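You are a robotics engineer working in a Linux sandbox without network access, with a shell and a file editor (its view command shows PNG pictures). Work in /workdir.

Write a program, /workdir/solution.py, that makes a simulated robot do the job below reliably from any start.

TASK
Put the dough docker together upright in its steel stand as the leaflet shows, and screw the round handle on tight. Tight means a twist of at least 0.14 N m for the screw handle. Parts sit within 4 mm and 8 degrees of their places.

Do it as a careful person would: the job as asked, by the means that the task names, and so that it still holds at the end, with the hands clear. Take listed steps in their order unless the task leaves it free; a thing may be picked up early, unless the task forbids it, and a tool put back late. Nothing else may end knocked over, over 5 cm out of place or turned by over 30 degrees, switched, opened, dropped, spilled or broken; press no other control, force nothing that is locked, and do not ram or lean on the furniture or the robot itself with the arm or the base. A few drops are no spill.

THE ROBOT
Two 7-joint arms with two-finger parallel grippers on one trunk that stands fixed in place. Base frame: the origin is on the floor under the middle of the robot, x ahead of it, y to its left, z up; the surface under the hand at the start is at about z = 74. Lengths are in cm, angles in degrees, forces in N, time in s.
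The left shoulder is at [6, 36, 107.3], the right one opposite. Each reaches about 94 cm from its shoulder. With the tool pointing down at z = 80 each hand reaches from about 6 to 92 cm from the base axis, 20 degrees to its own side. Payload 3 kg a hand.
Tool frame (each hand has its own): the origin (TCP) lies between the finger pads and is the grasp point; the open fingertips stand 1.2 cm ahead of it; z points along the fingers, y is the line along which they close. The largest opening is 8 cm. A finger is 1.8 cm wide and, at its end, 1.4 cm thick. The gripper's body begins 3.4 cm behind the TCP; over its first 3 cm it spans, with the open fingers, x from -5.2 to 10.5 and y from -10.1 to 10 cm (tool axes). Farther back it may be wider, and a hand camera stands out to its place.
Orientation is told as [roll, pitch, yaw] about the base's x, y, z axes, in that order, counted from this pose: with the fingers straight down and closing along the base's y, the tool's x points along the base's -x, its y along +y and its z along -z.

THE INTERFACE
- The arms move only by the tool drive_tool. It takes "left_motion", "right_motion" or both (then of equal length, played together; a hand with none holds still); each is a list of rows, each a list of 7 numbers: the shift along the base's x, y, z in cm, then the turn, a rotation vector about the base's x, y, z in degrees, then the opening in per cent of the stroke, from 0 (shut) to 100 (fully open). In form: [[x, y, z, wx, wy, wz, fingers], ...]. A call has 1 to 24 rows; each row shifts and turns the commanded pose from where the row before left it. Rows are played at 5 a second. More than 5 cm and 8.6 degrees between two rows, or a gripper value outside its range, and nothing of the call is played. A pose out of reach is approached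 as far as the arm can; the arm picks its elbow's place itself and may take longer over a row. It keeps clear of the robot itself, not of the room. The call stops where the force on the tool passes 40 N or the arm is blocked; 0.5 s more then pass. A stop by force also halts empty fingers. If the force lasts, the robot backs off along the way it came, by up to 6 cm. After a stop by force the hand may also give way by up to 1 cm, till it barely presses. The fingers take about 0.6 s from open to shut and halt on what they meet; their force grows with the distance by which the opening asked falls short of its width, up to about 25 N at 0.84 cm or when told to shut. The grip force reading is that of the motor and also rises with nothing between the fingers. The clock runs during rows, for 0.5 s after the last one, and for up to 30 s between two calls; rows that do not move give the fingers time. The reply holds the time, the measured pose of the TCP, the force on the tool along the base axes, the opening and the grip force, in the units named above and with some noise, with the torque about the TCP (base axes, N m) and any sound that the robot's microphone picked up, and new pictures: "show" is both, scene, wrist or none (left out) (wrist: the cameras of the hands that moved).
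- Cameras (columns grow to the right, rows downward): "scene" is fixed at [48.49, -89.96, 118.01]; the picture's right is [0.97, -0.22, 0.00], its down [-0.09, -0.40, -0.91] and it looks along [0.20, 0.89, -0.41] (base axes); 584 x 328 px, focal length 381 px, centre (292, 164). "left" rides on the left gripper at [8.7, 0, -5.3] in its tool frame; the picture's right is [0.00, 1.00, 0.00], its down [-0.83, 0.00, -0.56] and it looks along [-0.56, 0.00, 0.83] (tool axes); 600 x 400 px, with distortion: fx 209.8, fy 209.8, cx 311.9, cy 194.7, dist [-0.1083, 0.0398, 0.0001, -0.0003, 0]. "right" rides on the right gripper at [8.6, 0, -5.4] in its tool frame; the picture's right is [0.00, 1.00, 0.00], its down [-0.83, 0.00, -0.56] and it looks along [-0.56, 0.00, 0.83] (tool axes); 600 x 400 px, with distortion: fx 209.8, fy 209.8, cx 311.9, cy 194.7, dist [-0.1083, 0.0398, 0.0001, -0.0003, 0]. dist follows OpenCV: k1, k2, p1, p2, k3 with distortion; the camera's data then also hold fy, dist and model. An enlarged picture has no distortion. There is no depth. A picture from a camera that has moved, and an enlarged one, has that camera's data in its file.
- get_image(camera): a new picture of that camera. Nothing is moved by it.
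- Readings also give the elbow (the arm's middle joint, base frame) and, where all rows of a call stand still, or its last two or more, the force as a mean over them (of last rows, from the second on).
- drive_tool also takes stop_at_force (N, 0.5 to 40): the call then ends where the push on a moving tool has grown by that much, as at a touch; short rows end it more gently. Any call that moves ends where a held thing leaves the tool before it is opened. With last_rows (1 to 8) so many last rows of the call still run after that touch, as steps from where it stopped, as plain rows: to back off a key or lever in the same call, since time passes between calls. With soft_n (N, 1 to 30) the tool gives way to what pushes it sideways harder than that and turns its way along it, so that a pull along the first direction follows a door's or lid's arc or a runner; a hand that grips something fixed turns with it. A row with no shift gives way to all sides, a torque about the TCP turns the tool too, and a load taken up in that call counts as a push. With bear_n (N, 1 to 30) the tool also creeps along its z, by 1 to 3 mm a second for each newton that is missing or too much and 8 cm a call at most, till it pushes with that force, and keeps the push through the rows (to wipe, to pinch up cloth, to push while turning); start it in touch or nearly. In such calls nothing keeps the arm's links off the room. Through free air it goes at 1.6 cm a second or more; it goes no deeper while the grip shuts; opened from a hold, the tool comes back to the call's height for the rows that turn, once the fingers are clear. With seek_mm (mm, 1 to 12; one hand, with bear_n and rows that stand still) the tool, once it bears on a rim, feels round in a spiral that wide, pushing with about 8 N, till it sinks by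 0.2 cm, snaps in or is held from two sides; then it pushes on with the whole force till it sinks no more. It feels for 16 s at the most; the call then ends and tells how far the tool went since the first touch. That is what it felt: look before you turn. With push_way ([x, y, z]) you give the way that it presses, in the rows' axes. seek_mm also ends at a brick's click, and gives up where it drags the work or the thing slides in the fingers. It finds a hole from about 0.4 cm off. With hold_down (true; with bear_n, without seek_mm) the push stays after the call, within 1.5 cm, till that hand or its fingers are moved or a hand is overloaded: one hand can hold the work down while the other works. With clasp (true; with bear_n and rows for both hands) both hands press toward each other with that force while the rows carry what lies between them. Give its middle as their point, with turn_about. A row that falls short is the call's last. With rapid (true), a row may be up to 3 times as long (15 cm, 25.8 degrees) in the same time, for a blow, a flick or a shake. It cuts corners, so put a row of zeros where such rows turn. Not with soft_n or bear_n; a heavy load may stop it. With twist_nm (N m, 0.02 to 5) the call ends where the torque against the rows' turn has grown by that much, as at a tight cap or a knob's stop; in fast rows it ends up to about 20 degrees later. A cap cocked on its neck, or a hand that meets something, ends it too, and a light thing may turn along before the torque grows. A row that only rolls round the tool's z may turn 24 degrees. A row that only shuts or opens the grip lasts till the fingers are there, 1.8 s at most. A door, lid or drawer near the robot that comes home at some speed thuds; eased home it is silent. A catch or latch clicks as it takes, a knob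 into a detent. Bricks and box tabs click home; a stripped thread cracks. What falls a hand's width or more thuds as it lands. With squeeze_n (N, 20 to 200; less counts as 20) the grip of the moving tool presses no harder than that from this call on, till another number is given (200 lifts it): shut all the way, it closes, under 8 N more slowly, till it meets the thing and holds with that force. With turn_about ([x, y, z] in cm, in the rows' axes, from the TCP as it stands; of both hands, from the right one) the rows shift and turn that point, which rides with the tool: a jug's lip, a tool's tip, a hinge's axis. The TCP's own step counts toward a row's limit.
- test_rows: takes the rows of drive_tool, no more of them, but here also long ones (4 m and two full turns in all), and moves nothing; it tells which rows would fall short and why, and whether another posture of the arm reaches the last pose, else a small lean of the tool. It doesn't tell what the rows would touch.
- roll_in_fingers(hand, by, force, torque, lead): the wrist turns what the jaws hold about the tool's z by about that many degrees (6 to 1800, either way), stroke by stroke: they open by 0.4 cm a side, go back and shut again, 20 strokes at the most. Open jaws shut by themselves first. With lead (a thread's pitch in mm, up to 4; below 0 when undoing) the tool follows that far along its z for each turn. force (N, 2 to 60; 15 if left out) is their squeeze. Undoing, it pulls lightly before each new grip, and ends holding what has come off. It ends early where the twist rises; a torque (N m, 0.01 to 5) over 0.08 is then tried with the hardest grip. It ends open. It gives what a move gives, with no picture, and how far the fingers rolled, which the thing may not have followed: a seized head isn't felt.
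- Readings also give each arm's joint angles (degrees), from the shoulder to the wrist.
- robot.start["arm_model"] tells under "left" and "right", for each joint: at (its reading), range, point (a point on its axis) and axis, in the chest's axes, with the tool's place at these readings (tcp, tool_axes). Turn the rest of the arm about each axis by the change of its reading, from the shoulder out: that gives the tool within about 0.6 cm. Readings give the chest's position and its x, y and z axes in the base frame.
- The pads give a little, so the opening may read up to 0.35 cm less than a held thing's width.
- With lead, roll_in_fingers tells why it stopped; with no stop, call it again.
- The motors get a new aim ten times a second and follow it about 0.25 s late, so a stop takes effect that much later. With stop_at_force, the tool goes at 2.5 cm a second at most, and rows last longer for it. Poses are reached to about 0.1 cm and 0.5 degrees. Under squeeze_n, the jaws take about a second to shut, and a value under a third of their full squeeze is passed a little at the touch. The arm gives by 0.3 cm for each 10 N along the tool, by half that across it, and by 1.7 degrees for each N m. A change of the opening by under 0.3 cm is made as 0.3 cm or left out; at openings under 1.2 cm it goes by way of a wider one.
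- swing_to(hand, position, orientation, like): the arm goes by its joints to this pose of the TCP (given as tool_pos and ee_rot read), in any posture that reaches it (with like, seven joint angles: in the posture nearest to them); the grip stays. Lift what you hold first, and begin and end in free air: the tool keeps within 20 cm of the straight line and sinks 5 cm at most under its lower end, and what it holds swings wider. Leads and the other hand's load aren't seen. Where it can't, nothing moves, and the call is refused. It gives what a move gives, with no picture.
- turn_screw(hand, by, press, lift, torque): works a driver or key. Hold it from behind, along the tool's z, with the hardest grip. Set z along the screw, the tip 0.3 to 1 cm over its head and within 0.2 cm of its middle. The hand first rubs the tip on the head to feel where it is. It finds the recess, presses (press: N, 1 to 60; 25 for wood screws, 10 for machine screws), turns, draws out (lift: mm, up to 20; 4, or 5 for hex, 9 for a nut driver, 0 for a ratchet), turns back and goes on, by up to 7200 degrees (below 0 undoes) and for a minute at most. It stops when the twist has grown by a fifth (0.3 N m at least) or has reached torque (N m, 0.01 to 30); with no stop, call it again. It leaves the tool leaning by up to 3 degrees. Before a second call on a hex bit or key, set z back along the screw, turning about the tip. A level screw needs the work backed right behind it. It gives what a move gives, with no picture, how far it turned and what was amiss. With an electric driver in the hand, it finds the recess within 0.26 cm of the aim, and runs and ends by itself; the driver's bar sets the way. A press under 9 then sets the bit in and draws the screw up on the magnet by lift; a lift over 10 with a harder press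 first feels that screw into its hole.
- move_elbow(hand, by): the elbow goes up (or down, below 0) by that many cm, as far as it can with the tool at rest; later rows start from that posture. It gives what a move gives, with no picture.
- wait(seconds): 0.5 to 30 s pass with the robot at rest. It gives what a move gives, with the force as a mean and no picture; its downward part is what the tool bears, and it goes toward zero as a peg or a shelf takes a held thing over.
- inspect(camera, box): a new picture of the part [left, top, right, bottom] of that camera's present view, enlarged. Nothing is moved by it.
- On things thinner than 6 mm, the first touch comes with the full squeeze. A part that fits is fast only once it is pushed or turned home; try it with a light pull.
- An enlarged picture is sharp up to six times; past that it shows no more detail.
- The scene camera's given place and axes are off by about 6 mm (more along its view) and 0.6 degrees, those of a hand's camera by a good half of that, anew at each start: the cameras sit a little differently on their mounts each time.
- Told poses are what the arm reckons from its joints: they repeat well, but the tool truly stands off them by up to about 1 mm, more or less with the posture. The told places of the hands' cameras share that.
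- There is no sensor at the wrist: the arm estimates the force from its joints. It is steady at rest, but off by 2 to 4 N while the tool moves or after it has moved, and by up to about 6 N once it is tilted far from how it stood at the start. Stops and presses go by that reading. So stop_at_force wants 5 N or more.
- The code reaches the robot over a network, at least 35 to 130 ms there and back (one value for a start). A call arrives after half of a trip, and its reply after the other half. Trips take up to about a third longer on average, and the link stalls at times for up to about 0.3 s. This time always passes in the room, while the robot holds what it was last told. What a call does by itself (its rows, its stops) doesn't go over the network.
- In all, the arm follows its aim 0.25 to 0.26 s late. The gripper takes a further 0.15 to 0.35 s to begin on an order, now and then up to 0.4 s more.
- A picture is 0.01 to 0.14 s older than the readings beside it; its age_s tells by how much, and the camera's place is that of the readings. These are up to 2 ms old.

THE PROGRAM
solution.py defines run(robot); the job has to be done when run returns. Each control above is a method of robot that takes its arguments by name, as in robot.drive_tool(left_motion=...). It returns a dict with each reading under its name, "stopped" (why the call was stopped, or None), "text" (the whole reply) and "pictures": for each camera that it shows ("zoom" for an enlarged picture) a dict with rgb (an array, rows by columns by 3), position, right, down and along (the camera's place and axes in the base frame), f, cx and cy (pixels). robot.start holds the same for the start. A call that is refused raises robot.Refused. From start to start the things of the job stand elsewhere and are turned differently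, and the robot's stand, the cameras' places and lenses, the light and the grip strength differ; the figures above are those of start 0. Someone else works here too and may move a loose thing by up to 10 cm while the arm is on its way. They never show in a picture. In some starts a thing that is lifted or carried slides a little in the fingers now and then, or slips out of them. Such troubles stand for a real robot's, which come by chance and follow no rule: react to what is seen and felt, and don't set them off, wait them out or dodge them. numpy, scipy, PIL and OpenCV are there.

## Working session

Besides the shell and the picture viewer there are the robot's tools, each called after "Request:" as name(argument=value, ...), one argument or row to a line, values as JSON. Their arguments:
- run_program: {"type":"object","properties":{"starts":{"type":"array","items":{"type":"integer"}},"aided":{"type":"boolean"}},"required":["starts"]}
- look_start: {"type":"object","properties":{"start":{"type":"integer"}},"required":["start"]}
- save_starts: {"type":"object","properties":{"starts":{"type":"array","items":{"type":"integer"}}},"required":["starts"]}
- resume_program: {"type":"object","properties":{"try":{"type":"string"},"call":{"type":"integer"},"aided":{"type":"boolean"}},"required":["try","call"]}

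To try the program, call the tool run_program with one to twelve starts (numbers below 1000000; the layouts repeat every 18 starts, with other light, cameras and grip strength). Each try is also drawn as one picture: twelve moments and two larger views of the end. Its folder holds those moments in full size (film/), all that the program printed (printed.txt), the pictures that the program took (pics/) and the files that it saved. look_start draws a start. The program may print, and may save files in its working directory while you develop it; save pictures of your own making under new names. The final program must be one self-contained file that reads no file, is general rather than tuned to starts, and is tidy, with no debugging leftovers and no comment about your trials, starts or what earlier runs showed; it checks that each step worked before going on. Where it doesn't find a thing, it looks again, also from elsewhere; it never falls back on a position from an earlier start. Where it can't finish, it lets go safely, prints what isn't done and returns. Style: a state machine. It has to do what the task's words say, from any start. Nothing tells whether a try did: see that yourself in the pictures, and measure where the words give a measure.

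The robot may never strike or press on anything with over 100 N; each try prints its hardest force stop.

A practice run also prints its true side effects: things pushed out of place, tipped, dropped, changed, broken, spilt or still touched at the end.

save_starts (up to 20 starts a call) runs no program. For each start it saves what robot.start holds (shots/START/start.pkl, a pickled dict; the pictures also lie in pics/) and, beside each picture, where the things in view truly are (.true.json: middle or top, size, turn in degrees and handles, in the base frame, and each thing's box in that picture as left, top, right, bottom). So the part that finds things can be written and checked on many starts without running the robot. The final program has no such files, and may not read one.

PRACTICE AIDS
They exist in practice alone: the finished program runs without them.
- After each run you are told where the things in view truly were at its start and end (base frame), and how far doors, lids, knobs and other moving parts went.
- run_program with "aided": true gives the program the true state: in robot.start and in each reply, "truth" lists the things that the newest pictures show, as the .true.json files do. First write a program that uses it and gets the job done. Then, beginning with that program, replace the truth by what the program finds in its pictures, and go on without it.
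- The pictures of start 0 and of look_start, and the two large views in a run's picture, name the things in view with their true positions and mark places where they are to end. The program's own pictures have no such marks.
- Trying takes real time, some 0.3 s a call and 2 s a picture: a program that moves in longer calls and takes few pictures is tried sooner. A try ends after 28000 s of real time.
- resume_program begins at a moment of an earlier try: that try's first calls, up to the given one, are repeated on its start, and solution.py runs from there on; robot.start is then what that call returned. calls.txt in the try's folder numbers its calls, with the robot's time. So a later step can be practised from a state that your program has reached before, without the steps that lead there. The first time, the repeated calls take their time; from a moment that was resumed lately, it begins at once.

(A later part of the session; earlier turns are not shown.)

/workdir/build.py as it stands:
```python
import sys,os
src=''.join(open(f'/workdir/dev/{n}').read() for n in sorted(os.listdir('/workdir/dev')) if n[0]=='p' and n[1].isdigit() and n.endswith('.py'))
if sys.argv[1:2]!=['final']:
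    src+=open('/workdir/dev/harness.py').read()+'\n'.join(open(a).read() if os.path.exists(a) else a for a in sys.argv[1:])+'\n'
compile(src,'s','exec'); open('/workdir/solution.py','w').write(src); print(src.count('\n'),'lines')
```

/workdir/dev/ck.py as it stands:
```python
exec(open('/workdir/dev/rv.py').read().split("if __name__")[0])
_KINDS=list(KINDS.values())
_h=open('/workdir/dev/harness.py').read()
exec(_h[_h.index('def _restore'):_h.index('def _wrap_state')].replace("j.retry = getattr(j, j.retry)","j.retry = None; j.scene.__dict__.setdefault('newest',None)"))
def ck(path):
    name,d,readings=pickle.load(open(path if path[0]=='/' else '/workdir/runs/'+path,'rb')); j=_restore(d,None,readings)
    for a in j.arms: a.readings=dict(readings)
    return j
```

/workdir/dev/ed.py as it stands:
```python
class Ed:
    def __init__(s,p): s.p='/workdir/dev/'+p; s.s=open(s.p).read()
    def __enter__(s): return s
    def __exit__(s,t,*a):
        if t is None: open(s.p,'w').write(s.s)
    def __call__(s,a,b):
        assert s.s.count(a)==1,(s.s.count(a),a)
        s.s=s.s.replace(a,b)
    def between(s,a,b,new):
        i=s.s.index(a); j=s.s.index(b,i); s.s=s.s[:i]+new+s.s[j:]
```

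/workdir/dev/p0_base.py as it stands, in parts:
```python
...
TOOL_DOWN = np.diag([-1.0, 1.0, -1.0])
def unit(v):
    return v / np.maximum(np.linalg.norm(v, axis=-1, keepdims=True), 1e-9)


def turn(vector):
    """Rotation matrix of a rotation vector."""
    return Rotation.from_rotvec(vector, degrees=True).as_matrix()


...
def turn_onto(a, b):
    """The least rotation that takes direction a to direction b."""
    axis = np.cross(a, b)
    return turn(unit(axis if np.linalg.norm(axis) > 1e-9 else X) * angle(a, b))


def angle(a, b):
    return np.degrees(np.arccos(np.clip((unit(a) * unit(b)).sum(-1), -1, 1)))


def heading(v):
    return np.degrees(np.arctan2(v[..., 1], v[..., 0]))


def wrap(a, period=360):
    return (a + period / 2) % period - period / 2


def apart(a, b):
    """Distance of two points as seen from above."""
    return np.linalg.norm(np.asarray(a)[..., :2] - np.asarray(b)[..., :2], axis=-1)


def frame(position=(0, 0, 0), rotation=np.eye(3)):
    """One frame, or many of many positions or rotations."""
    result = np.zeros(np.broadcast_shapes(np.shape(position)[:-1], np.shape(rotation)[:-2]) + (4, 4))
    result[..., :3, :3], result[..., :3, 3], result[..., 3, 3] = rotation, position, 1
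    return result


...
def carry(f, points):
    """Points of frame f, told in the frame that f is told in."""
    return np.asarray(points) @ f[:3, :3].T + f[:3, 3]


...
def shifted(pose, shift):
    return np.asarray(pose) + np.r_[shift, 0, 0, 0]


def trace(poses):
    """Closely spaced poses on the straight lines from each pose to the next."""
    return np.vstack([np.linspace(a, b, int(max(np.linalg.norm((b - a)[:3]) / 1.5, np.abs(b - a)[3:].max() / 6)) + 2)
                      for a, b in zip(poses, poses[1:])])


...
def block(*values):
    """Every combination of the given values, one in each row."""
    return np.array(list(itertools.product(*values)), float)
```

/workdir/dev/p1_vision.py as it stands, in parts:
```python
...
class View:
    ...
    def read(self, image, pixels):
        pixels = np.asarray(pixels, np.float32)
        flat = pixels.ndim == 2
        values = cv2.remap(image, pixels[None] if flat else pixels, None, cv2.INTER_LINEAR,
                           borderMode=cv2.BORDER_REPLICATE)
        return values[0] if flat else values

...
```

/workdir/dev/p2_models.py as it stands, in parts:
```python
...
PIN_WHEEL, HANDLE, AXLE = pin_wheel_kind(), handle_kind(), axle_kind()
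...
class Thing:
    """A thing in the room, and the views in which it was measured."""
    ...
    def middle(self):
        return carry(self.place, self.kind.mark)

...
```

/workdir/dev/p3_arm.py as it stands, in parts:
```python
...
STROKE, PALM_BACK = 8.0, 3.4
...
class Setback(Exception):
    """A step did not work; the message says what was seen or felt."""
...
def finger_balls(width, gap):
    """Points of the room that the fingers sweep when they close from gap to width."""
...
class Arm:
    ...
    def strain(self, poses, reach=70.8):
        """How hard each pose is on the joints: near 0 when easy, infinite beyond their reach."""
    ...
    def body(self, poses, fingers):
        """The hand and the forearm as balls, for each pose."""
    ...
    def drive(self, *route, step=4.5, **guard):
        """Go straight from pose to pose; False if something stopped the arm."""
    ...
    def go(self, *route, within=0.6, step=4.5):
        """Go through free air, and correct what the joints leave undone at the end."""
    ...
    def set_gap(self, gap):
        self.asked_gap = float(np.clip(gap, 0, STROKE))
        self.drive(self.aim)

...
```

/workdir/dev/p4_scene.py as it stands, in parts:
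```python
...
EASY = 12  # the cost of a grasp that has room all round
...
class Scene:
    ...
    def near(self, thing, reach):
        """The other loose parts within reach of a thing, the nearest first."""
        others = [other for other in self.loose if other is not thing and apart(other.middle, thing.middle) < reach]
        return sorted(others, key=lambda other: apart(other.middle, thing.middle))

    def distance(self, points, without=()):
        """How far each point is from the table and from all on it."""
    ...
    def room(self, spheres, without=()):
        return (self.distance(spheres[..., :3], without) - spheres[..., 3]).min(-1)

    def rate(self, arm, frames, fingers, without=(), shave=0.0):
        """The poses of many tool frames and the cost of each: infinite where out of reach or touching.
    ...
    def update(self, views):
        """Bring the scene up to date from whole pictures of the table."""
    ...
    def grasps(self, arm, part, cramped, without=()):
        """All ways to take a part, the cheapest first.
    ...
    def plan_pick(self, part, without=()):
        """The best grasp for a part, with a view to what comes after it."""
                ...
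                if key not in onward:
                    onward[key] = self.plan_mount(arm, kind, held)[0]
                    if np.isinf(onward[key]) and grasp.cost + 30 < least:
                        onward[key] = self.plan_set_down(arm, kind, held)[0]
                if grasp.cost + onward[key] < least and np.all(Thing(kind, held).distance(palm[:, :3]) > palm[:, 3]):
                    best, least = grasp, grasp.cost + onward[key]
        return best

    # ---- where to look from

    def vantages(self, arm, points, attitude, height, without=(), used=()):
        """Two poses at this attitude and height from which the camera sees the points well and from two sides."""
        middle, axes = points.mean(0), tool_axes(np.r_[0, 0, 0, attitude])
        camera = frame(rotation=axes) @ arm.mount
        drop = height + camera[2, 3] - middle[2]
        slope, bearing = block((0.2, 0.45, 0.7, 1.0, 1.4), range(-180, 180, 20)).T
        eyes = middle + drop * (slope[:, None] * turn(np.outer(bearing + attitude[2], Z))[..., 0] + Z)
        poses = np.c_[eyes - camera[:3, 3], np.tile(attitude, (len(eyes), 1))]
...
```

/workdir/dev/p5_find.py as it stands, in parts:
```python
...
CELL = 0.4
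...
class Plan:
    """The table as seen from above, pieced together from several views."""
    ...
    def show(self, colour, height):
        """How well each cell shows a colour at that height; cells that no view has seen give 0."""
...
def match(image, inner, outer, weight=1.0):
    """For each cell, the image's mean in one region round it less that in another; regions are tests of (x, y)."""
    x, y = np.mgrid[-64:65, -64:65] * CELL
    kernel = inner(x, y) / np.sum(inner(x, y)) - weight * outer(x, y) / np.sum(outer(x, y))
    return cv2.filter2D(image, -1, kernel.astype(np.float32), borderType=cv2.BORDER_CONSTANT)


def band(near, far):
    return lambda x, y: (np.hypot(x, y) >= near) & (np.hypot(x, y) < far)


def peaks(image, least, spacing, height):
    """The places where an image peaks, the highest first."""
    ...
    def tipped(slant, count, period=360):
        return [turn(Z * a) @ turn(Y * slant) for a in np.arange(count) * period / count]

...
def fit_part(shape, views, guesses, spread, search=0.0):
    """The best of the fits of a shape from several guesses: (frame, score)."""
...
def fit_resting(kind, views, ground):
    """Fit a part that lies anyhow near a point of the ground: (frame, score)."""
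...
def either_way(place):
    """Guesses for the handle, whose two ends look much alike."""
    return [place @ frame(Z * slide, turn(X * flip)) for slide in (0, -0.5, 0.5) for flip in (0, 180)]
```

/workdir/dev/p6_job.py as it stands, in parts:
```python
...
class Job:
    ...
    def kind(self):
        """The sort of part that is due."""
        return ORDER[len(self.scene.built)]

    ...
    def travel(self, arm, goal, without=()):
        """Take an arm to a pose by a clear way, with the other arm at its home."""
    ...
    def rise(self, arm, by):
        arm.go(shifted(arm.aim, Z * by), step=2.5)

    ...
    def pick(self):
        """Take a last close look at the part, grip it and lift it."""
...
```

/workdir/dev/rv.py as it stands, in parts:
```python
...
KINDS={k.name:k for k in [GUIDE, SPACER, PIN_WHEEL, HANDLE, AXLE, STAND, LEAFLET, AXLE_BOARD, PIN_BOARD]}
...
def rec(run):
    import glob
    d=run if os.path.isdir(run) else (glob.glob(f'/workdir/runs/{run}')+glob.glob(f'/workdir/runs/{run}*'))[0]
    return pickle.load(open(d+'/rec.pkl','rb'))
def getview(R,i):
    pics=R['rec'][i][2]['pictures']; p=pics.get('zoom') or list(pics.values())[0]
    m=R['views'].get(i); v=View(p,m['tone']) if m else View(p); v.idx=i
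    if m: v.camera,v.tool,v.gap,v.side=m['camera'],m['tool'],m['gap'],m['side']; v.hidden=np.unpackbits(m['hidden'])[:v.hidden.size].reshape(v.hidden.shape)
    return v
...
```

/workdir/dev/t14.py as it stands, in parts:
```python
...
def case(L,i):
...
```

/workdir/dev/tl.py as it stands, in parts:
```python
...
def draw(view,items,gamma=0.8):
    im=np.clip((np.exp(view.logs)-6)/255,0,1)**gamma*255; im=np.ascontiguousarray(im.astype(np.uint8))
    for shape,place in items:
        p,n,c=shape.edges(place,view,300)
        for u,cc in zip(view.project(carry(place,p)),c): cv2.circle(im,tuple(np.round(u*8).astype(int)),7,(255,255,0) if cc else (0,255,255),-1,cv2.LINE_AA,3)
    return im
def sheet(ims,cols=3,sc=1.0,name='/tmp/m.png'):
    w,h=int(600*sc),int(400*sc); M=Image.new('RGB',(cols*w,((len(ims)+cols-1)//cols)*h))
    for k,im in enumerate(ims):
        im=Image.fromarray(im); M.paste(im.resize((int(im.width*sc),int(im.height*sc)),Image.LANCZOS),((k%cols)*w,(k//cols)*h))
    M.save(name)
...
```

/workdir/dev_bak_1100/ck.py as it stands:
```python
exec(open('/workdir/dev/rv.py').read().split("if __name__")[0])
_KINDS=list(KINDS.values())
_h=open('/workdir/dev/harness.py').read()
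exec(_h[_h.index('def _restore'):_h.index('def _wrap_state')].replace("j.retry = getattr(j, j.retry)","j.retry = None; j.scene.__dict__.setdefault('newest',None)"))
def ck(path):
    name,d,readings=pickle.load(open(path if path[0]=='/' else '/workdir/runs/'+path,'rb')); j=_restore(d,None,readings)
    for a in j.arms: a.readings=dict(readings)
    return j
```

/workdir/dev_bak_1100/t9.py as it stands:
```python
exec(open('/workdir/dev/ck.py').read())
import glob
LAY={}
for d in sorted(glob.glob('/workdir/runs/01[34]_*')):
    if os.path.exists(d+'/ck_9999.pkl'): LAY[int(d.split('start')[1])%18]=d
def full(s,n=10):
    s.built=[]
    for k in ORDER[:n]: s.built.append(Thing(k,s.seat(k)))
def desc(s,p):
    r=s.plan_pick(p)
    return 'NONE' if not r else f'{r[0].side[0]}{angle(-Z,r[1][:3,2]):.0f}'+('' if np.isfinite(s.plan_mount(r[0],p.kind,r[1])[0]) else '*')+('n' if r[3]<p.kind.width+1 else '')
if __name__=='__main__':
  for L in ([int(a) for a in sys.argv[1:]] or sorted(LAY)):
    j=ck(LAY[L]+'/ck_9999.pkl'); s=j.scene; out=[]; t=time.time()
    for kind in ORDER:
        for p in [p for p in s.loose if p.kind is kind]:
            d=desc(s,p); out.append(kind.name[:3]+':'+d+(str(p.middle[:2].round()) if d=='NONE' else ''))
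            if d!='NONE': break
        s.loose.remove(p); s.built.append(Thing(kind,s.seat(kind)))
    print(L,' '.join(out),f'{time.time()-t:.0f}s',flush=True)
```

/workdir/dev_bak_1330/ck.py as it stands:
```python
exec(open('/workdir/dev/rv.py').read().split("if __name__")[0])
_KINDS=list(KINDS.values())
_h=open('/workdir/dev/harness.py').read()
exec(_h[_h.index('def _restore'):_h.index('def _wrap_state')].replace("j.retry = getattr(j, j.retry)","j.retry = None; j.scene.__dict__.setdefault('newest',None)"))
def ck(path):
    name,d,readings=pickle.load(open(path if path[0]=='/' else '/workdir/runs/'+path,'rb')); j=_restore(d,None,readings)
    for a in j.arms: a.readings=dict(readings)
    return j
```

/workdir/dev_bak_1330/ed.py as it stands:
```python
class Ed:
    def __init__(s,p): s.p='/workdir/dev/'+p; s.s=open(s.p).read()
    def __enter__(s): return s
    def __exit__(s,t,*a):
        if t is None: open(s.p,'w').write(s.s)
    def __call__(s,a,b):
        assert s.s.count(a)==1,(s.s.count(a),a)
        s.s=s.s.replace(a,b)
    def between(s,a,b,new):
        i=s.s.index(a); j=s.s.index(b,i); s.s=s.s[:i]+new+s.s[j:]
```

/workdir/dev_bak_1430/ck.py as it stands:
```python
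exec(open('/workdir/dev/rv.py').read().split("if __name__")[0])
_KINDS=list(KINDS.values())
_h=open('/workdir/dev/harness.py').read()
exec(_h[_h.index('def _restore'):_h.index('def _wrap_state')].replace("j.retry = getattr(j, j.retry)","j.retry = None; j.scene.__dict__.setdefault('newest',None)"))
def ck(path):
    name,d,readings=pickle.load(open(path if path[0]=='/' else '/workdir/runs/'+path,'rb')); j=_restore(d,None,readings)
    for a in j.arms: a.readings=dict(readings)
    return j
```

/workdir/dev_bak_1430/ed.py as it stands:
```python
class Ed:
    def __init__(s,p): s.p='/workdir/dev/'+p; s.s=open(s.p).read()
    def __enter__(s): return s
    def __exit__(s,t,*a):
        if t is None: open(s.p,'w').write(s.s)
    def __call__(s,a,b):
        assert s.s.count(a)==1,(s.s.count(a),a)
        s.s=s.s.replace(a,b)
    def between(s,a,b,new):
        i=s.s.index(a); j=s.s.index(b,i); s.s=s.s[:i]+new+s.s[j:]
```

```bash
cd /workdir && cat > /tmp/a.py <<'EOF'
exec(open('/workdir/dev/ck.py').read())
R=rec('020_start51'); j=ck('020_start51/ck_0458.pkl'); s=j.scene
for vs,xy in (((480,482),(67.2,.8)),((484,486),(67.2,.8)),((541,543),(66.8,.8)),((545,547),(66.8,.8))):
    V=[getview(R,i) for i in vs]; t=time.time(); p,sc=fit_resting(PIN_WHEEL,V,np.r_[xy,76]); print(p[:3,3],p[:3,2],sc,time.time()-t)
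ims=[draw(v,[(PIN_WHEEL.shape,p)]) for v in V]
R=rec('020_start52'); j=ck('020_start52/ck_0095.pkl'); s=j.scene
V=[getview(R,i) for i in (100, 102, 105, 108, 111, 113, 115, 118)]
ims+=[draw(V[3],[]),draw(V[7],[])]
P=Plan(V); b=np.dstack([P.show('black',h) for h in (75.6,78,80)])
ims.append(cv2.resize(np.uint8(255*b[:,40:340]),(600,400)))
sheet(ims,3,.8)
EOF
python3 /tmp/a.py
```

```text
[66.89  -0.738 78.379] [0.876 0.482 0.011] 0.22980652631713602 3.080947160720825
[66.284  0.838 79.208] [-0.871 -0.485  0.084] 0.22882512132310281 2.0335285663604736
[66.437  0.561 79.079] [-1.    -0.006  0.003] 0.24293212878279186 2.1303131580352783
[66.378  0.657 79.139] [-0.869 -0.491  0.057] 0.24872343474306619 1.8902785778045654
```

View /tmp/m.png

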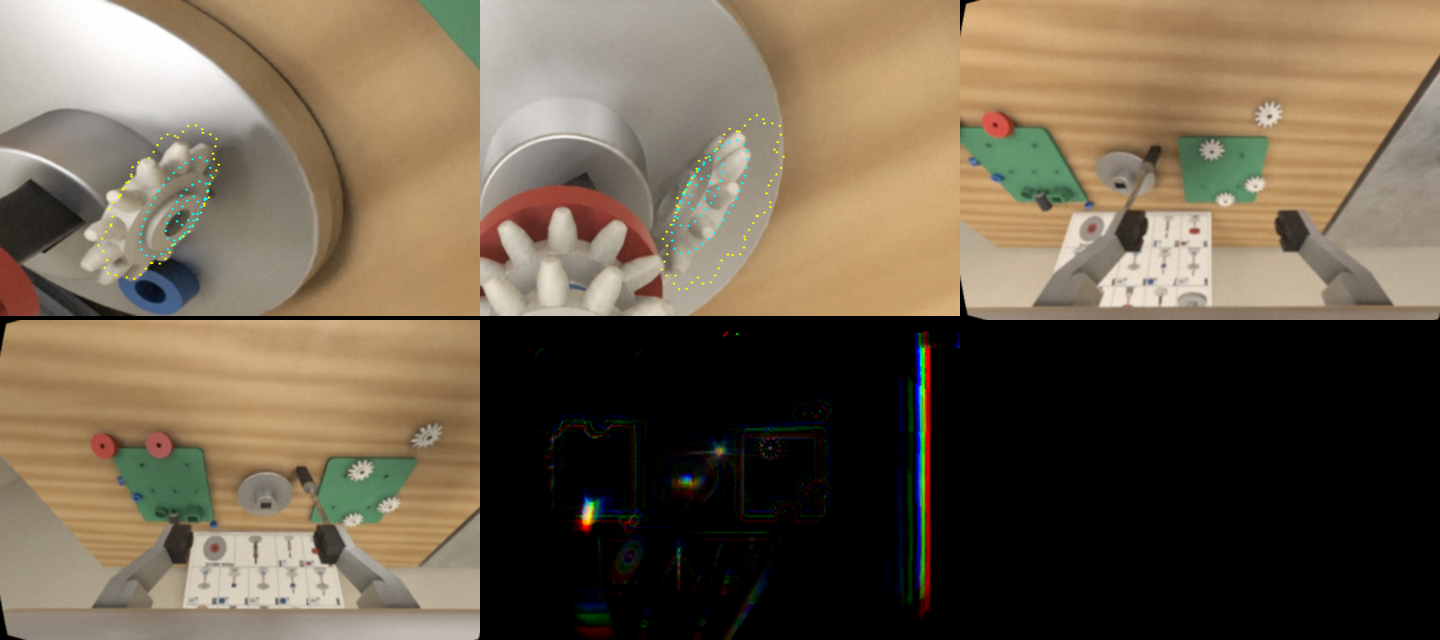

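```bash
cd /workdir && cat > /tmp/a.py <<'EOF'
exec(open('/workdir/dev/ck.py').read())
R=rec('020_start51'); j=ck('020_start51/ck_0458.pkl'); s=j.scene
T=[t for t in R['rec'][480][2]['truth'] if t['name']=='pin wheel' and abs(t['centre'][2]-78.8)<.2][0]; print(T)
ims=[]
for vs,xy in (((480,482),(67.2,.8)),((484,486),(67.2,.8)),((541,543),(66.8,.8)),((545,547),(66.8,.8))):
    V=[getview(R,i) for i in vs]; t=time.time()
    G=[frame(T['centre'],turn(Z*h)@turn(Y*90)@turn(Z*a)) for h in range(0,180,15) for a in (0,10,20)]
    p,sc=fit_part(PIN_WHEEL.shape,V,G,(1,1,1,15,15,15),.5); print(p[:3,3],p[:3,2],sc,time.time()-t)
    ims+=[draw(v,[(PIN_WHEEL.shape,p)]) for v in V]
sheet(ims,4,.6)
EOF
python3 /tmp/a.py
```

```text
{'name': 'pin wheel', 'centre': [66.3, -0.3, 78.8], 'size': [5.5, 5.5, 1.4], 'yaw': -50.0, 'tilt': 94, 'foot_top_z': [75.4, 82.2]}
[66.475 -0.321 78.787] [0.885 0.461 0.066] 0.6144361041284794 0.8834595680236816
[66.449 -0.349 78.72 ] [0.882 0.466 0.07 ] 0.6074445122692917 0.8448271751403809
[66.478 -0.301 78.784] [0.885 0.461 0.065] 0.5967911755115801 0.7408912181854248
[66.452 -0.323 78.791] [0.883 0.464 0.068] 0.5308824323871163 0.9335577487945557
```

View /tmp/m.png

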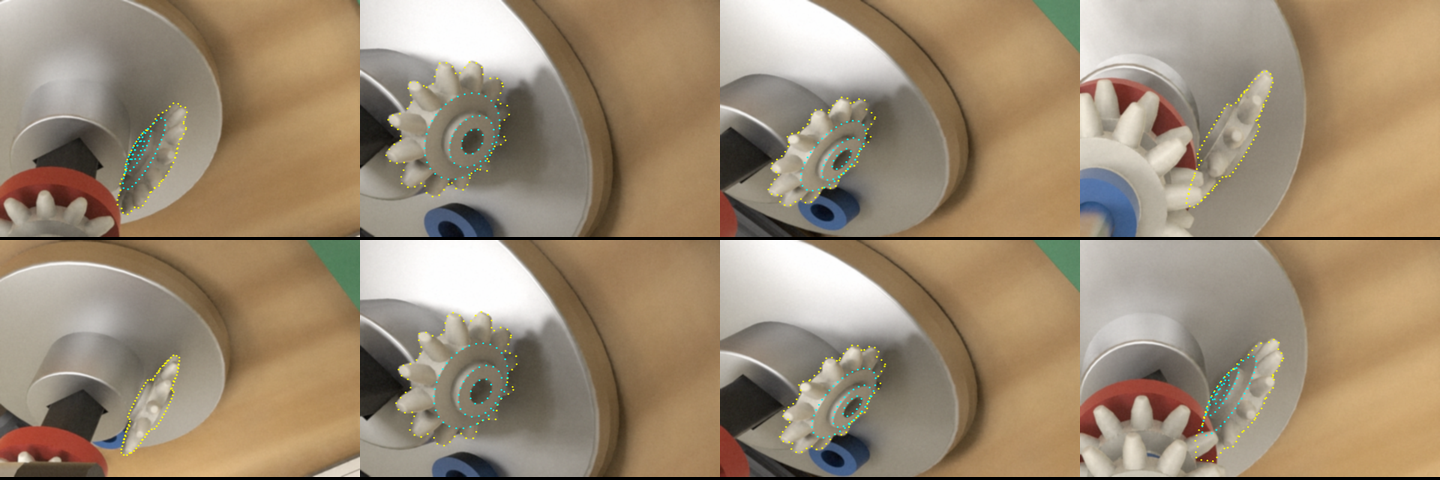

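```bash
cd /workdir && cat > /tmp/e1.py <<'EOF'
exec(open('/workdir/dev/ed.py').read())
with Ed('p5_find.py') as e:
    e('''        leans = [np.eye(3)] + tipped(25, 5) + tipped(60, 8) + tipped(90, 6, 180)
        return [turn_onto(Z, lean[:, 2]) @ turn(Z * a) for lean in leans for a in ((0, 10, 20) if lean[2, 2] > 0.8 else (0,))]
''','''        flat = [turn_onto(Z, lean[:, 2]) @ turn(Z * a) for lean in [np.eye(3)] + tipped(25, 5) for a in (0, 10, 20)]
        return flat + [on_two_pins @ turn(Z * 15) for on_two_pins in tipped(45, 10) + tipped(67, 12) + tipped(90, 12, 180)]
''')
    e('''    likeness[AXLE] = likeness[HANDLE]
''','''    upright = match(plan.show("black", height + 2.4) * top, band(0, 1.0), band(2.5, 4))
    likeness[AXLE] = np.maximum(likeness[HANDLE], 1.5 * upright)
''')
with Ed('p6_job.py') as e:
    e('''                arm.drive(shifted(arm.aim, Z * 5), step=2.5)
''','''                arm.drive(shifted(arm.aim, Z * 5), step=2.5)
                arm.aim = arm.pose
''')
EOF
python3 /tmp/e1.py; cat > /tmp/a.py <<'EOF'
exec(open('/workdir/dev/ck.py').read())
R=rec('020_start51'); j=ck('020_start51/ck_0458.pkl'); s=j.scene
for vs,xy in (((480,482),(67.2,.8)),((484,486),(67.2,.8)),((541,543),(66.8,.8)),((545,547),(66.8,.8))):
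    V=[getview(R,i) for i in vs]; t=time.time(); p,sc=fit_resting(PIN_WHEEL,V,np.r_[xy,76]); print(p[:3,3],p[:3,2],sc,time.time()-t)
R=rec('020_start52'); j=ck('020_start52/ck_0095.pkl'); s=j.scene
for a in j.arms: a.held=None
for vs in ((100, 102, 105, 108, 111, 113, 115, 118),(142, 144, 146, 149, 152, 154, 156, 159)):
    V=[getview(R,i) for i in vs]; s.update(V); print([p.middle for p in s.loose if p.kind is AXLE])
    P=Plan(V)
    for c in ('black','dark'):
        u=match(P.show(c, 78), band(0, 1.0), band(2.5, 4)); print(c,[(p[:2],round(float(u[tuple(np.round((p[:2]-[26,-76])/CELL).astype(int))]),2)) for p in peaks(u,.1,5,78) if abs(p[1])<40 and p[0]<80])
EOF
python3 /tmp/a.py
```

```text
[66.475 -0.322 78.788] [0.885 0.46  0.066] 0.6139210088286732 5.257303714752197
[66.113  0.415 78.862] [-0.97  -0.241  0.04 ] 0.2392271905071676 5.416705369949341
[66.478 -0.298 78.787] [0.885 0.461 0.065] 0.5960435596601178 5.253600835800171
[66.352  0.587 79.385] [0.89  0.453 0.046] 0.2963422862482631 5.134795665740967
[array([ 70.957, -27.059,  78.691]), array([ 74.4, -33.2,  75.6]), array([ 37.2, -65.6,  75.6]), array([57.6, -0.4, 75.6]), array([ 53.2, -65.6,  75.6])]
black [(array([ 73.2, -33.2]), 0.7), (array([65.2, -8.4]), 0.43), (array([57.6, -0.4]), 0.36), (array([ 74. , -24.8]), 0.1)]
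dark [(array([ 70.8, -26.8]), 0.52), (array([ 70. , -34.8]), 0.36), (array([ 50. , -37.6]), 0.35), (array([58. , -0.8]), 0.35), (array([ 50.4, -26.4]), 0.3), (array([65.2, -8.4]), 0.23), (array([52.4, 11.2]), 0.19), (array([29.6,  3.6]), 0.17), (array([52.4, 19.6]), 0.11), (array([52. , 25.2]), 0.11)]
[array([ 71.004, -27.083,  78.692]), array([ 74.4, -33.2,  75.6]), array([ 37.2, -65.6,  75.6]), array([57.6, -0.4, 75.6]), array([ 53.2, -65.6,  75.6])]
black [(array([ 73.2, -33.2]), 0.71), (array([57.6, -0.4]), 0.35), (array([65.2, -8.4]), 0.33), (array([29.6,  3.2]), 0.18)]
dark [(array([ 70.8, -26.8]), 0.52), (array([ 70. , -34.8]), 0.34), (array([58. , -0.4]), 0.34), (array([ 50. , -37.6]), 0.3), (array([ 50.4, -26.4]), 0.28), (array([65.2, -8.4]), 0.2), (array([29.6,  3.2]), 0.19), (array([52.4, 11.6]), 0.17), (array([69.6, 26.4]), 0.1), (array([52.4, 19.6]), 0.1)]
```

```bash
cd /workdir && cat > /tmp/e1.py <<'EOF'
exec(open('/workdir/dev/ed.py').read())
with Ed('p5_find.py') as e:
    e.between('''    middles = ground - np.outer(''', '''    upside_down''','''    heights = 0.2 - (turns[:, 2] @ (kind.points - kind.mark).T).min(1)
    guesses, place, score = frame(ground + np.outer(heights, Z), turns) @ frame(-kind.mark), None, -1
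    for _ in range(4):
        found = fit_part(kind.shape, views, guesses, spread, search=1.3)
        if kind is HANDLE:
            found = fit_part(kind.shape, views, either_way(found[0]), spread)
        if found[1] < score + 0.01:
            break
        place, score = found
        guesses = frame(block((-0.8, 0, 0.8), (-0.8, 0, 0.8), (0,))) @ place
        if score < 0.7:
            guesses = [*guesses, *frame(carry(place, kind.mark), turns) @ frame(-kind.mark)]
''')
EOF
python3 /tmp/e1.py; python3 /tmp/a.py 2>&1 | head -4; cat dev/t5.py dev/t12.py | head -50
```

```text
[66.475 -0.322 78.788] [0.885 0.46  0.066] 0.6139210088286732 5.433938264846802
[66.33   0.755 79.14 ] [-0.86  -0.499  0.108] 0.2758242123122099 7.717393636703491
[66.478 -0.298 78.787] [0.885 0.461 0.065] 0.5960435596601178 5.528747081756592
[66.443 -0.304 78.819] [0.884 0.463 0.068] 0.536506040427938 7.206595420837402
exec(open('/workdir/dev/t4.py').read().split("def make")[0])
for run,n,vs,P,sp,T,inhand in sets:
    if inhand:
        S=[(vs[0].seen_from(vs[0].tool),HANDLE.shape)]; h=inverse(vs[0].tool)@P
        a,sa=fit(S,h,[.1,.03,.1,1,.5,4],slack=.1,search=.15); out=''
        for tilt in (0,-20,20):
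            b,sb=fit(S,frame(rotation=turn(Y*tilt))@h,[.6,.05,.6,2,15,15],slack=.1,search=1.2); b,sb=fit(S,b,[.1,.03,.1,1,.5,4],slack=.1)
            out+=f' | {sb:.2f} {angle(a[:3,2],b[:3,2]):.1f}'
        print(run,n,'inhand',f'{sa:.2f}',out)
    else:
        p,s=fit_resting(HANDLE,vs[:2],P[:3,3]+[.5,.5,-.5])
        g=either_way(p); sp=(1,1,1,4,4,8)
        print(run,n,T['tilt'],f'axis err {angle(p[:3,2],P[:3,2]):.1f} score {s:.2f} flipped {fit_part(HANDLE,vs[:2],g[1::2],sp)[1]:.2f}',p[:3,3]-T['centre'])
# near-view check: slack options against the truth
exec(open('/workdir/dev/rv.py').read().split("if __name__")[0])
import glob
NM={'axle':'docker axle','handle':'screw handle'}
res={}
for run in sorted(glob.glob('/workdir/runs/016_*')):
    R=rec(run); rows=[]
    for name,idx,place,score,*_ in R['fits']:
        if len(idx)!=3 or name not in KINDS: continue
        kind=KINDS[name]; views=[getview(R,i) for i in idx]
        T=[t for t in R['rec'][idx[-1]][2].get('truth',[]) or R['rec'][idx[-1]-1][2].get('truth',[]) if t['name']==NM.get(name,name)]
        if not T: continue
        mid=carry(place,kind.mark if kind is not AXLE else Z*-9.8)
        t=min(T,key=lambda t:apart(t['centre'],mid))
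        if apart(t['centre'],mid)>1: continue
        standing=kind is AXLE and place[2,2]>.9
        sights=[(v,STANDING_AXLE if standing else kind.shape) for v in views]
        turns=(1,1,.5) if kind is AXLE else (3,3,3); out=[]
        for key,sl in (('1',1.0),('3,3,1',np.array([3,3,1.])),('3,3,2',np.array([3,3,2.])),('2',2.0),('3',3.0)):
            p=fit(sights,place,(0.3,0.3,0.015,*turns),reaches=(18,12,8,5),search=.4,slack=sl)[0]
            p,sc=fit(sights,p,(0.3,0.3,0.015,*turns),reaches=(8,5,4,3),slack=sl)
            e=carry(p,kind.mark if kind is not AXLE else Z*-9.8)-t['centre']
            res.setdefault(key,[]).append((np.hypot(*e[:2]),sc)); out.append(f'{np.hypot(*e[:2]):.2f}/{sc:.2f}')
        rows.append((name[:5],out))
    print(run[-7:],' '.join(f'{n}:{o[0]}>{o[1]}' for n,o in rows if float(o[0][:4])>.15 or float(o[0][5:])<.6))
for k,v in res.items():
    v=np.array(v); print(k,len(v),'err mean',v[:,0].mean().round(3),'p95',np.percentile(v[:,0],95).round(3),'max',v[:,0].max().round(2),'score min',np.sort(v[:,1])[:5].round(2))
```

```bash
cd /workdir && cat dev/tl.py | head -20; (OMP_NUM_THREADS=1 OPENBLAS_NUM_THREADS=1 python3 dev/t14.py 0 1 2 3 4 5 6 7 8 > /tmp/t14a.txt 2>&1 &) ; cat > /tmp/b.py <<'EOF'
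exec(open('/workdir/dev/rv.py').read().split("if __name__")[0])
import glob
rng=np.random.default_rng(0)
for run in sorted(glob.glob('/workdir/runs/016_*'))[:7]:
    R=rec(run); last={}
    for name,idx,place,score,*_ in R['fits']:
        if len(idx)==2 and name in KINDS and name!='axle' and place[2,3]<80: last[tuple(idx)]=(name,place,score)
    out=[];t=time.time()
    for idx,(name,place,score) in last.items():
        k=KINDS[name]; V=[getview(R,i) for i in idx]; m=carry(place,k.mark); low=(carry(place,k.points)[:,2].min())
        floor=74 if low<74.6 else 75.2 if low<75.7 else 76
        p,s=fit_resting(k,V,np.r_[m[:2]+rng.normal(0,.4,2),floor]); a=angle(p[:3,2],place[:3,2]); a=a if k is HANDLE else min(a,180-a)
        if (score>.4)!=(s>.4) or score>.4 and (a>4 or apart(p[:3,3],place[:3,3])>.3): out.append(f'{name}{idx} {score:.2f}>{s:.2f} a{a:.0f} d{apart(p[:3,3],place[:3,3]):.2f}')
    print(run[-7:],len(last),f'{time.time()-t:.0f}s',out,flush=True)
EOF
OMP_NUM_THREADS=1 OPENBLAS_NUM_THREADS=1 python3 /tmp/b.py
```

```text
import pickle,sys,os,json,time
from PIL import Image
_src=''.join(open(f'/workdir/dev/{n}').read() for n in sorted(os.listdir('/workdir/dev')) if n[0]=='p' and n[1].isdigit() and n.endswith('.py'))
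exec(compile(_src,'sol','exec'),globals())
np.set_printoptions(precision=3,suppress=True,linewidth=170)
def load(run): return pickle.load(open(f'/workdir/runs/{run}/log.pkl','rb'))
def draw(view,items,gamma=0.8):
    im=np.clip((np.exp(view.logs)-6)/255,0,1)**gamma*255; im=np.ascontiguousarray(im.astype(np.uint8))
    for shape,place in items:
        p,n,c=shape.edges(place,view,300)
        for u,cc in zip(view.project(carry(place,p)),c): cv2.circle(im,tuple(np.round(u*8).astype(int)),7,(255,255,0) if cc else (0,255,255),-1,cv2.LINE_AA,3)
    return im
def sheet(ims,cols=3,sc=1.0,name='/tmp/m.png'):
    w,h=int(600*sc),int(400*sc); M=Image.new('RGB',(cols*w,((len(ims)+cols-1)//cols)*h))
    for k,im in enumerate(ims):
        im=Image.fromarray(im); M.paste(im.resize((int(im.width*sc),int(im.height*sc)),Image.LANCZOS),((k%cols)*w,(k//cols)*h))
    M.save(name)
def toolf(e,h=None):
    h=h or e['cam']; return frame_of(np.r_[e['state'][h+'_tool_pos'],e['state'][h+'_ee_rot']])
def corr_from(run):
start36 11 14s []
start37 14 20s []
start38 15 21s ['pin wheel(56, 58) 0.26>0.75 a6 d0.10']
start39 12 19s []
start40 12 19s []
start41 12 19s []
start42 17 23s []
```

```bash
cd /workdir && cat > /tmp/e1.py <<'EOF'
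exec(open('/workdir/dev/ed.py').read())
with Ed('p4_scene.py') as e:
    e('''    # ---- where to look from
''','''    def pushes(self, arm, part, shift):
        """The best way for the shut fingers to push a part by shift: (cost, first pose, last pose)."""
        fingers, way, points = finger_balls(0, 0), unit(shift), part.points
        axes = np.array([turn(Z * heading(way)) @ turn(Y * fore) @ turn(X * side) @ turn(Z * spin) @ TOOL_DOWN for fore, side, spin
                         in block(range(-55, 26, 10), range(-60, 61, 12), np.add.outer((0, 90, 180, 270), (-20, 0, 20)).ravel())])
        tips = fingers[:, :3] @ np.swapaxes(axes, 1, 2)
        over = tips[..., 2] - tips[..., 2].min(1, keepdims=True)
        touch = (tips * (over < 0.6)[..., None]).sum(1) / (over < 0.6).sum(1, keepdims=True)
        front = np.where(over < np.ptp(points[:, 2]) + 0.5, tips @ way, -np.inf).max(1)
        behind = ((part.middle - points) @ way).max() + 0.5
        origins = part.middle - touch + np.outer(touch @ way - front - behind, way)
        origins[:, 2] = points[:, 2].min() + 0.3 - tips[..., 2].min(1)
        poses, cost = self.rate(arm, frame(origins, axes), fingers, shave=0.3)
        cost += 0.04 * angle(axes[..., 2], -Z)
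        for i in np.argsort(cost)[:np.isfinite(cost).sum()]:
            path = trace([poses[i], shifted(poses[i], shift + 0.5 * way)])
            if np.isfinite(arm.strain(path)).all() and self.room(arm.body(path, fingers), [part]).min() > 0:
                return cost[i], path[0], path[-1]
        return np.inf, None, None

    def plan_push(self, part):
        """How to push a cramped part to a place where it is easily gripped: (arm, first pose, last pose) or None."""
        best, least = None, np.inf
        for bearing, length in block(range(0, 360, 20), (4.5, 9)):
            shift = length * turn(Z * bearing)[:, 0]
            if self.distance(part.points + 0.2 * Z + np.linspace(0.1, 1, 12)[:, None, None] * shift, [part]).min() < 0:
                continue
            moved = Thing(part.kind, frame(shift) @ part.place)
            moved.place[2, 3] += (self.floor(moved.points) - moved.points[:, 2]).max()
            after = min((grasp.cost for arm in self.arms for grasp in self.grasps(arm, moved, False, [part])[:1]), default=np.inf)
            for arm in self.arms if after < least else ():
                cost, first, last = self.pushes(arm, part, shift)
                if cost + after < least:
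                    best, least = (arm, first, last), cost + after
        return best

    # ---- where to look from
''')
EOF
python3 /tmp/e1.py; cat /tmp/t14a.txt
```

```text
0 [70. -8.] 0:gui r6.1 a63 x72 l30[0.16,0.31]$14(8s) | 1:spa r9.3 a-18 x78 NONE | 2:gui r6.3 a33 x75 l30[0.16,0.46]$15(6s) | 6:spa r4.8 a135 x66 NONE
1 [65. -4.] 1:han r4.2 a-51 x67 NONE | 3:spa r5.2 a-122 x62 l25c[0.18,-0.03]$17(7s) | 6:pin r13.0 a-10 x77 NONE
2 [65.  1.] 0:spa r8.2 a-178 x56 r0c[0.32,0.15]$12(6s) | 3:pin r10.7 a-28 x74 r15c[0.33,0.04]$12
3 [70. -9.] 0:pin r5.7 a-41 x74 r35c[0.11,0.12]$17 | 3:han r13.3 a-162 x57 r70*n[0.18,2.27]$12(33s) | 7:han r12.2 a31 x80 l110*$11
4 [65. -4.] 1:han r10.9 a20 x75 l80*c[0.31,0.10]$16(5s) | 5:gui r5.7 a-94 x64 r30c[0.16,-0.22]$18(8s)
5 [65. -9.] 3:spa r5.3 a104 x63 r25c[0.18,-0.00]$15(7s)
```

```bash
cd /workdir && cat > dev/t15.py <<'EOF'
# pushes for fallen parts
exec(open('/workdir/dev/t14.py').read().split('\nif __name__')[0])
for a in sys.argv[1:]:
    L,i=map(int,a.split(':')); j,s,part,r,an,n=case(L,i); t=time.time(); p=s.plan_push(part)
    print(a,part.kind.name,f'r{r:.1f} a{wrap(an):.0f}',part.middle.round(1),p and (p[0].side,p[1].round(0),(p[2]-p[1])[:2].round(1)),f'{time.time()-t:.0f}s',flush=True)
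EOF
export OMP_NUM_THREADS=1 OPENBLAS_NUM_THREADS=1; python3 dev/t15.py 0:1 0:6 1:1 1:6 1:3 3:0 4:5 5:3; cat /tmp/t14a.txt | tail -3
```

```text
0:1 spacer r9.3 a-18 [ 78.5 -11.4  74.5] None 11s
0:6 spacer r4.8 a135 [66.3 -5.  76.5] ('right', array([ 69.,  -3.,  78., -23.,  57., 100.]), array([-7.3, -6.1])) 43s
1:1 handle r4.2 a-51 [67.3 -6.8 77.3] ('right', array([ 61., -10.,  78.,  23.,  57., -40.]), array([4.7, 1.7])) 29s
1:6 pin wheel r13.0 a-10 [77.4 -5.9 74.7] None 6s
1:3 spacer r5.2 a-122 [61.9 -8.  76.5] ('left', array([ 65.,  -9.,  78.,  38.,  21., -74.]), array([-8.9,  3.2])) 40s
3:0 pin wheel r5.7 a-41 [ 73.9 -12.2  76.7] ('right', array([ 78.,  -9.,  78., -16., -40., 124.]), array([-3.8, -3.2])) 10s
4:5 guide wheel r5.7 a-94 [64.2 -9.3 76.5] ('left', array([ 60.,  -7.,  78.,  37.,  51., -89.]), array([ 3.8, -3.2])) 43s
5:3 spacer r5.3 a104 [63.3 -3.6 76.5] ('right', array([ 66.,  -4.,  78., -29.,  26.,  58.]), array([-9.5,  0. ])) 35s
6 [70. -4.] 0:pin r6.0 a128 x66 l30[0.16,0.12]$17 | 3:pin r12.4 a-10 x82 NONE | 4:han r4.8 a133 x66 l120*c$22(9s) | 5:pin r6.3 a172 x63 r30[0.17,0.46]$10
7 [70. -4.] 1:han r13.6 a-153 x58 r70*n[0.18,0.81]$13(30s) | 3:spa r5.7 a4 x75 NONE | 7:pin r13.4 a-52 x78 r10n$11
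8 [65. -8.] 4:pin r14.0 a-13 x78 NONE | 5:pin r12.9 a-5 x77 NONE | 7:spa r15.4 a15 x79 NONE
```

```bash
cd /workdir && cat > /tmp/e1.py <<'EOF'
exec(open('/workdir/dev/ed.py').read())
with Ed('p6_job.py') as e:
    e.between('''        for part in [part for part in scene.near(scene.stand, np.inf)''','''    def pick(self):''','''        due = [part for part in scene.near(scene.stand, np.inf) if part.kind is self.kind]
        for part in due:
            self.part, self.grasp = part, scene.plan_pick(part)
            for other in scene.near(part, 16) if self.grasp.cost > EASY + 5 else ():
                if scene.plan_pick(part, [other]).cost < self.grasp.cost - 3 and (aside := scene.plan_pick(other)).arm:
                    print(f"The {other.kind.name} is in the way of the {part.kind.name} and is taken first.")
                    self.part, self.grasp = other, aside
                    break
            if self.grasp.arm and (self.grasp.cost < EASY or self.picks % 4 != 3):
                return self.pick
        for part in due:
            self.stroke = scene.plan_push(part)
            if self.stroke:
                self.part = part
                return self.push
        if due and self.grasp.arm:
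            return self.pick
        raise Setback(f"no {self.kind.name} is in sight and within reach")

    def push(self):
        """Push a part that leaves the hand no room to where it can be gripped."""
        (arm, first, last), part = self.stroke, self.part
        self.arm, self.picks = arm, self.picks + 1
        print(f"The {part.kind.name} lies cramped and is pushed into the open.")
        self.travel(arm, shifted(first, Z * 5))
        arm.set_gap(0)
        arm.go(shifted(first, Z * 3), within=0.08)
        part.views = []
        if not arm.drive(first, stop_at_force=10):
            raise Setback(f"the fingers met something beside the {part.kind.name}")
        arm.drive(last, stop_at_force=10)
        part.place = frame((arm.pose - first)[:3] * [1, 1, 0]) @ part.place
        self.rise(arm, 6)
        arm.asked_gap = STROKE
        return self.measure

''')
    e("self.arm = self.part = self.grasp = None","self.arm = self.part = self.grasp = self.stroke = None")
    e('''        self.travel(arm, shifted(first, Z * 5))
        arm.set_gap(0)
''','''        arm.set_gap(0)
        self.travel(arm, shifted(first, Z * 5))
''')
with Ed('harness.py') as e:
    e("'calibrate survey measure choose pick aim","'calibrate survey measure choose push pick aim")
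    e("job.grasp = None;","job.grasp = job.stroke = None;")
EOF
python3 /tmp/e1.py; python3 build.py
```

```text
1815 lines
```

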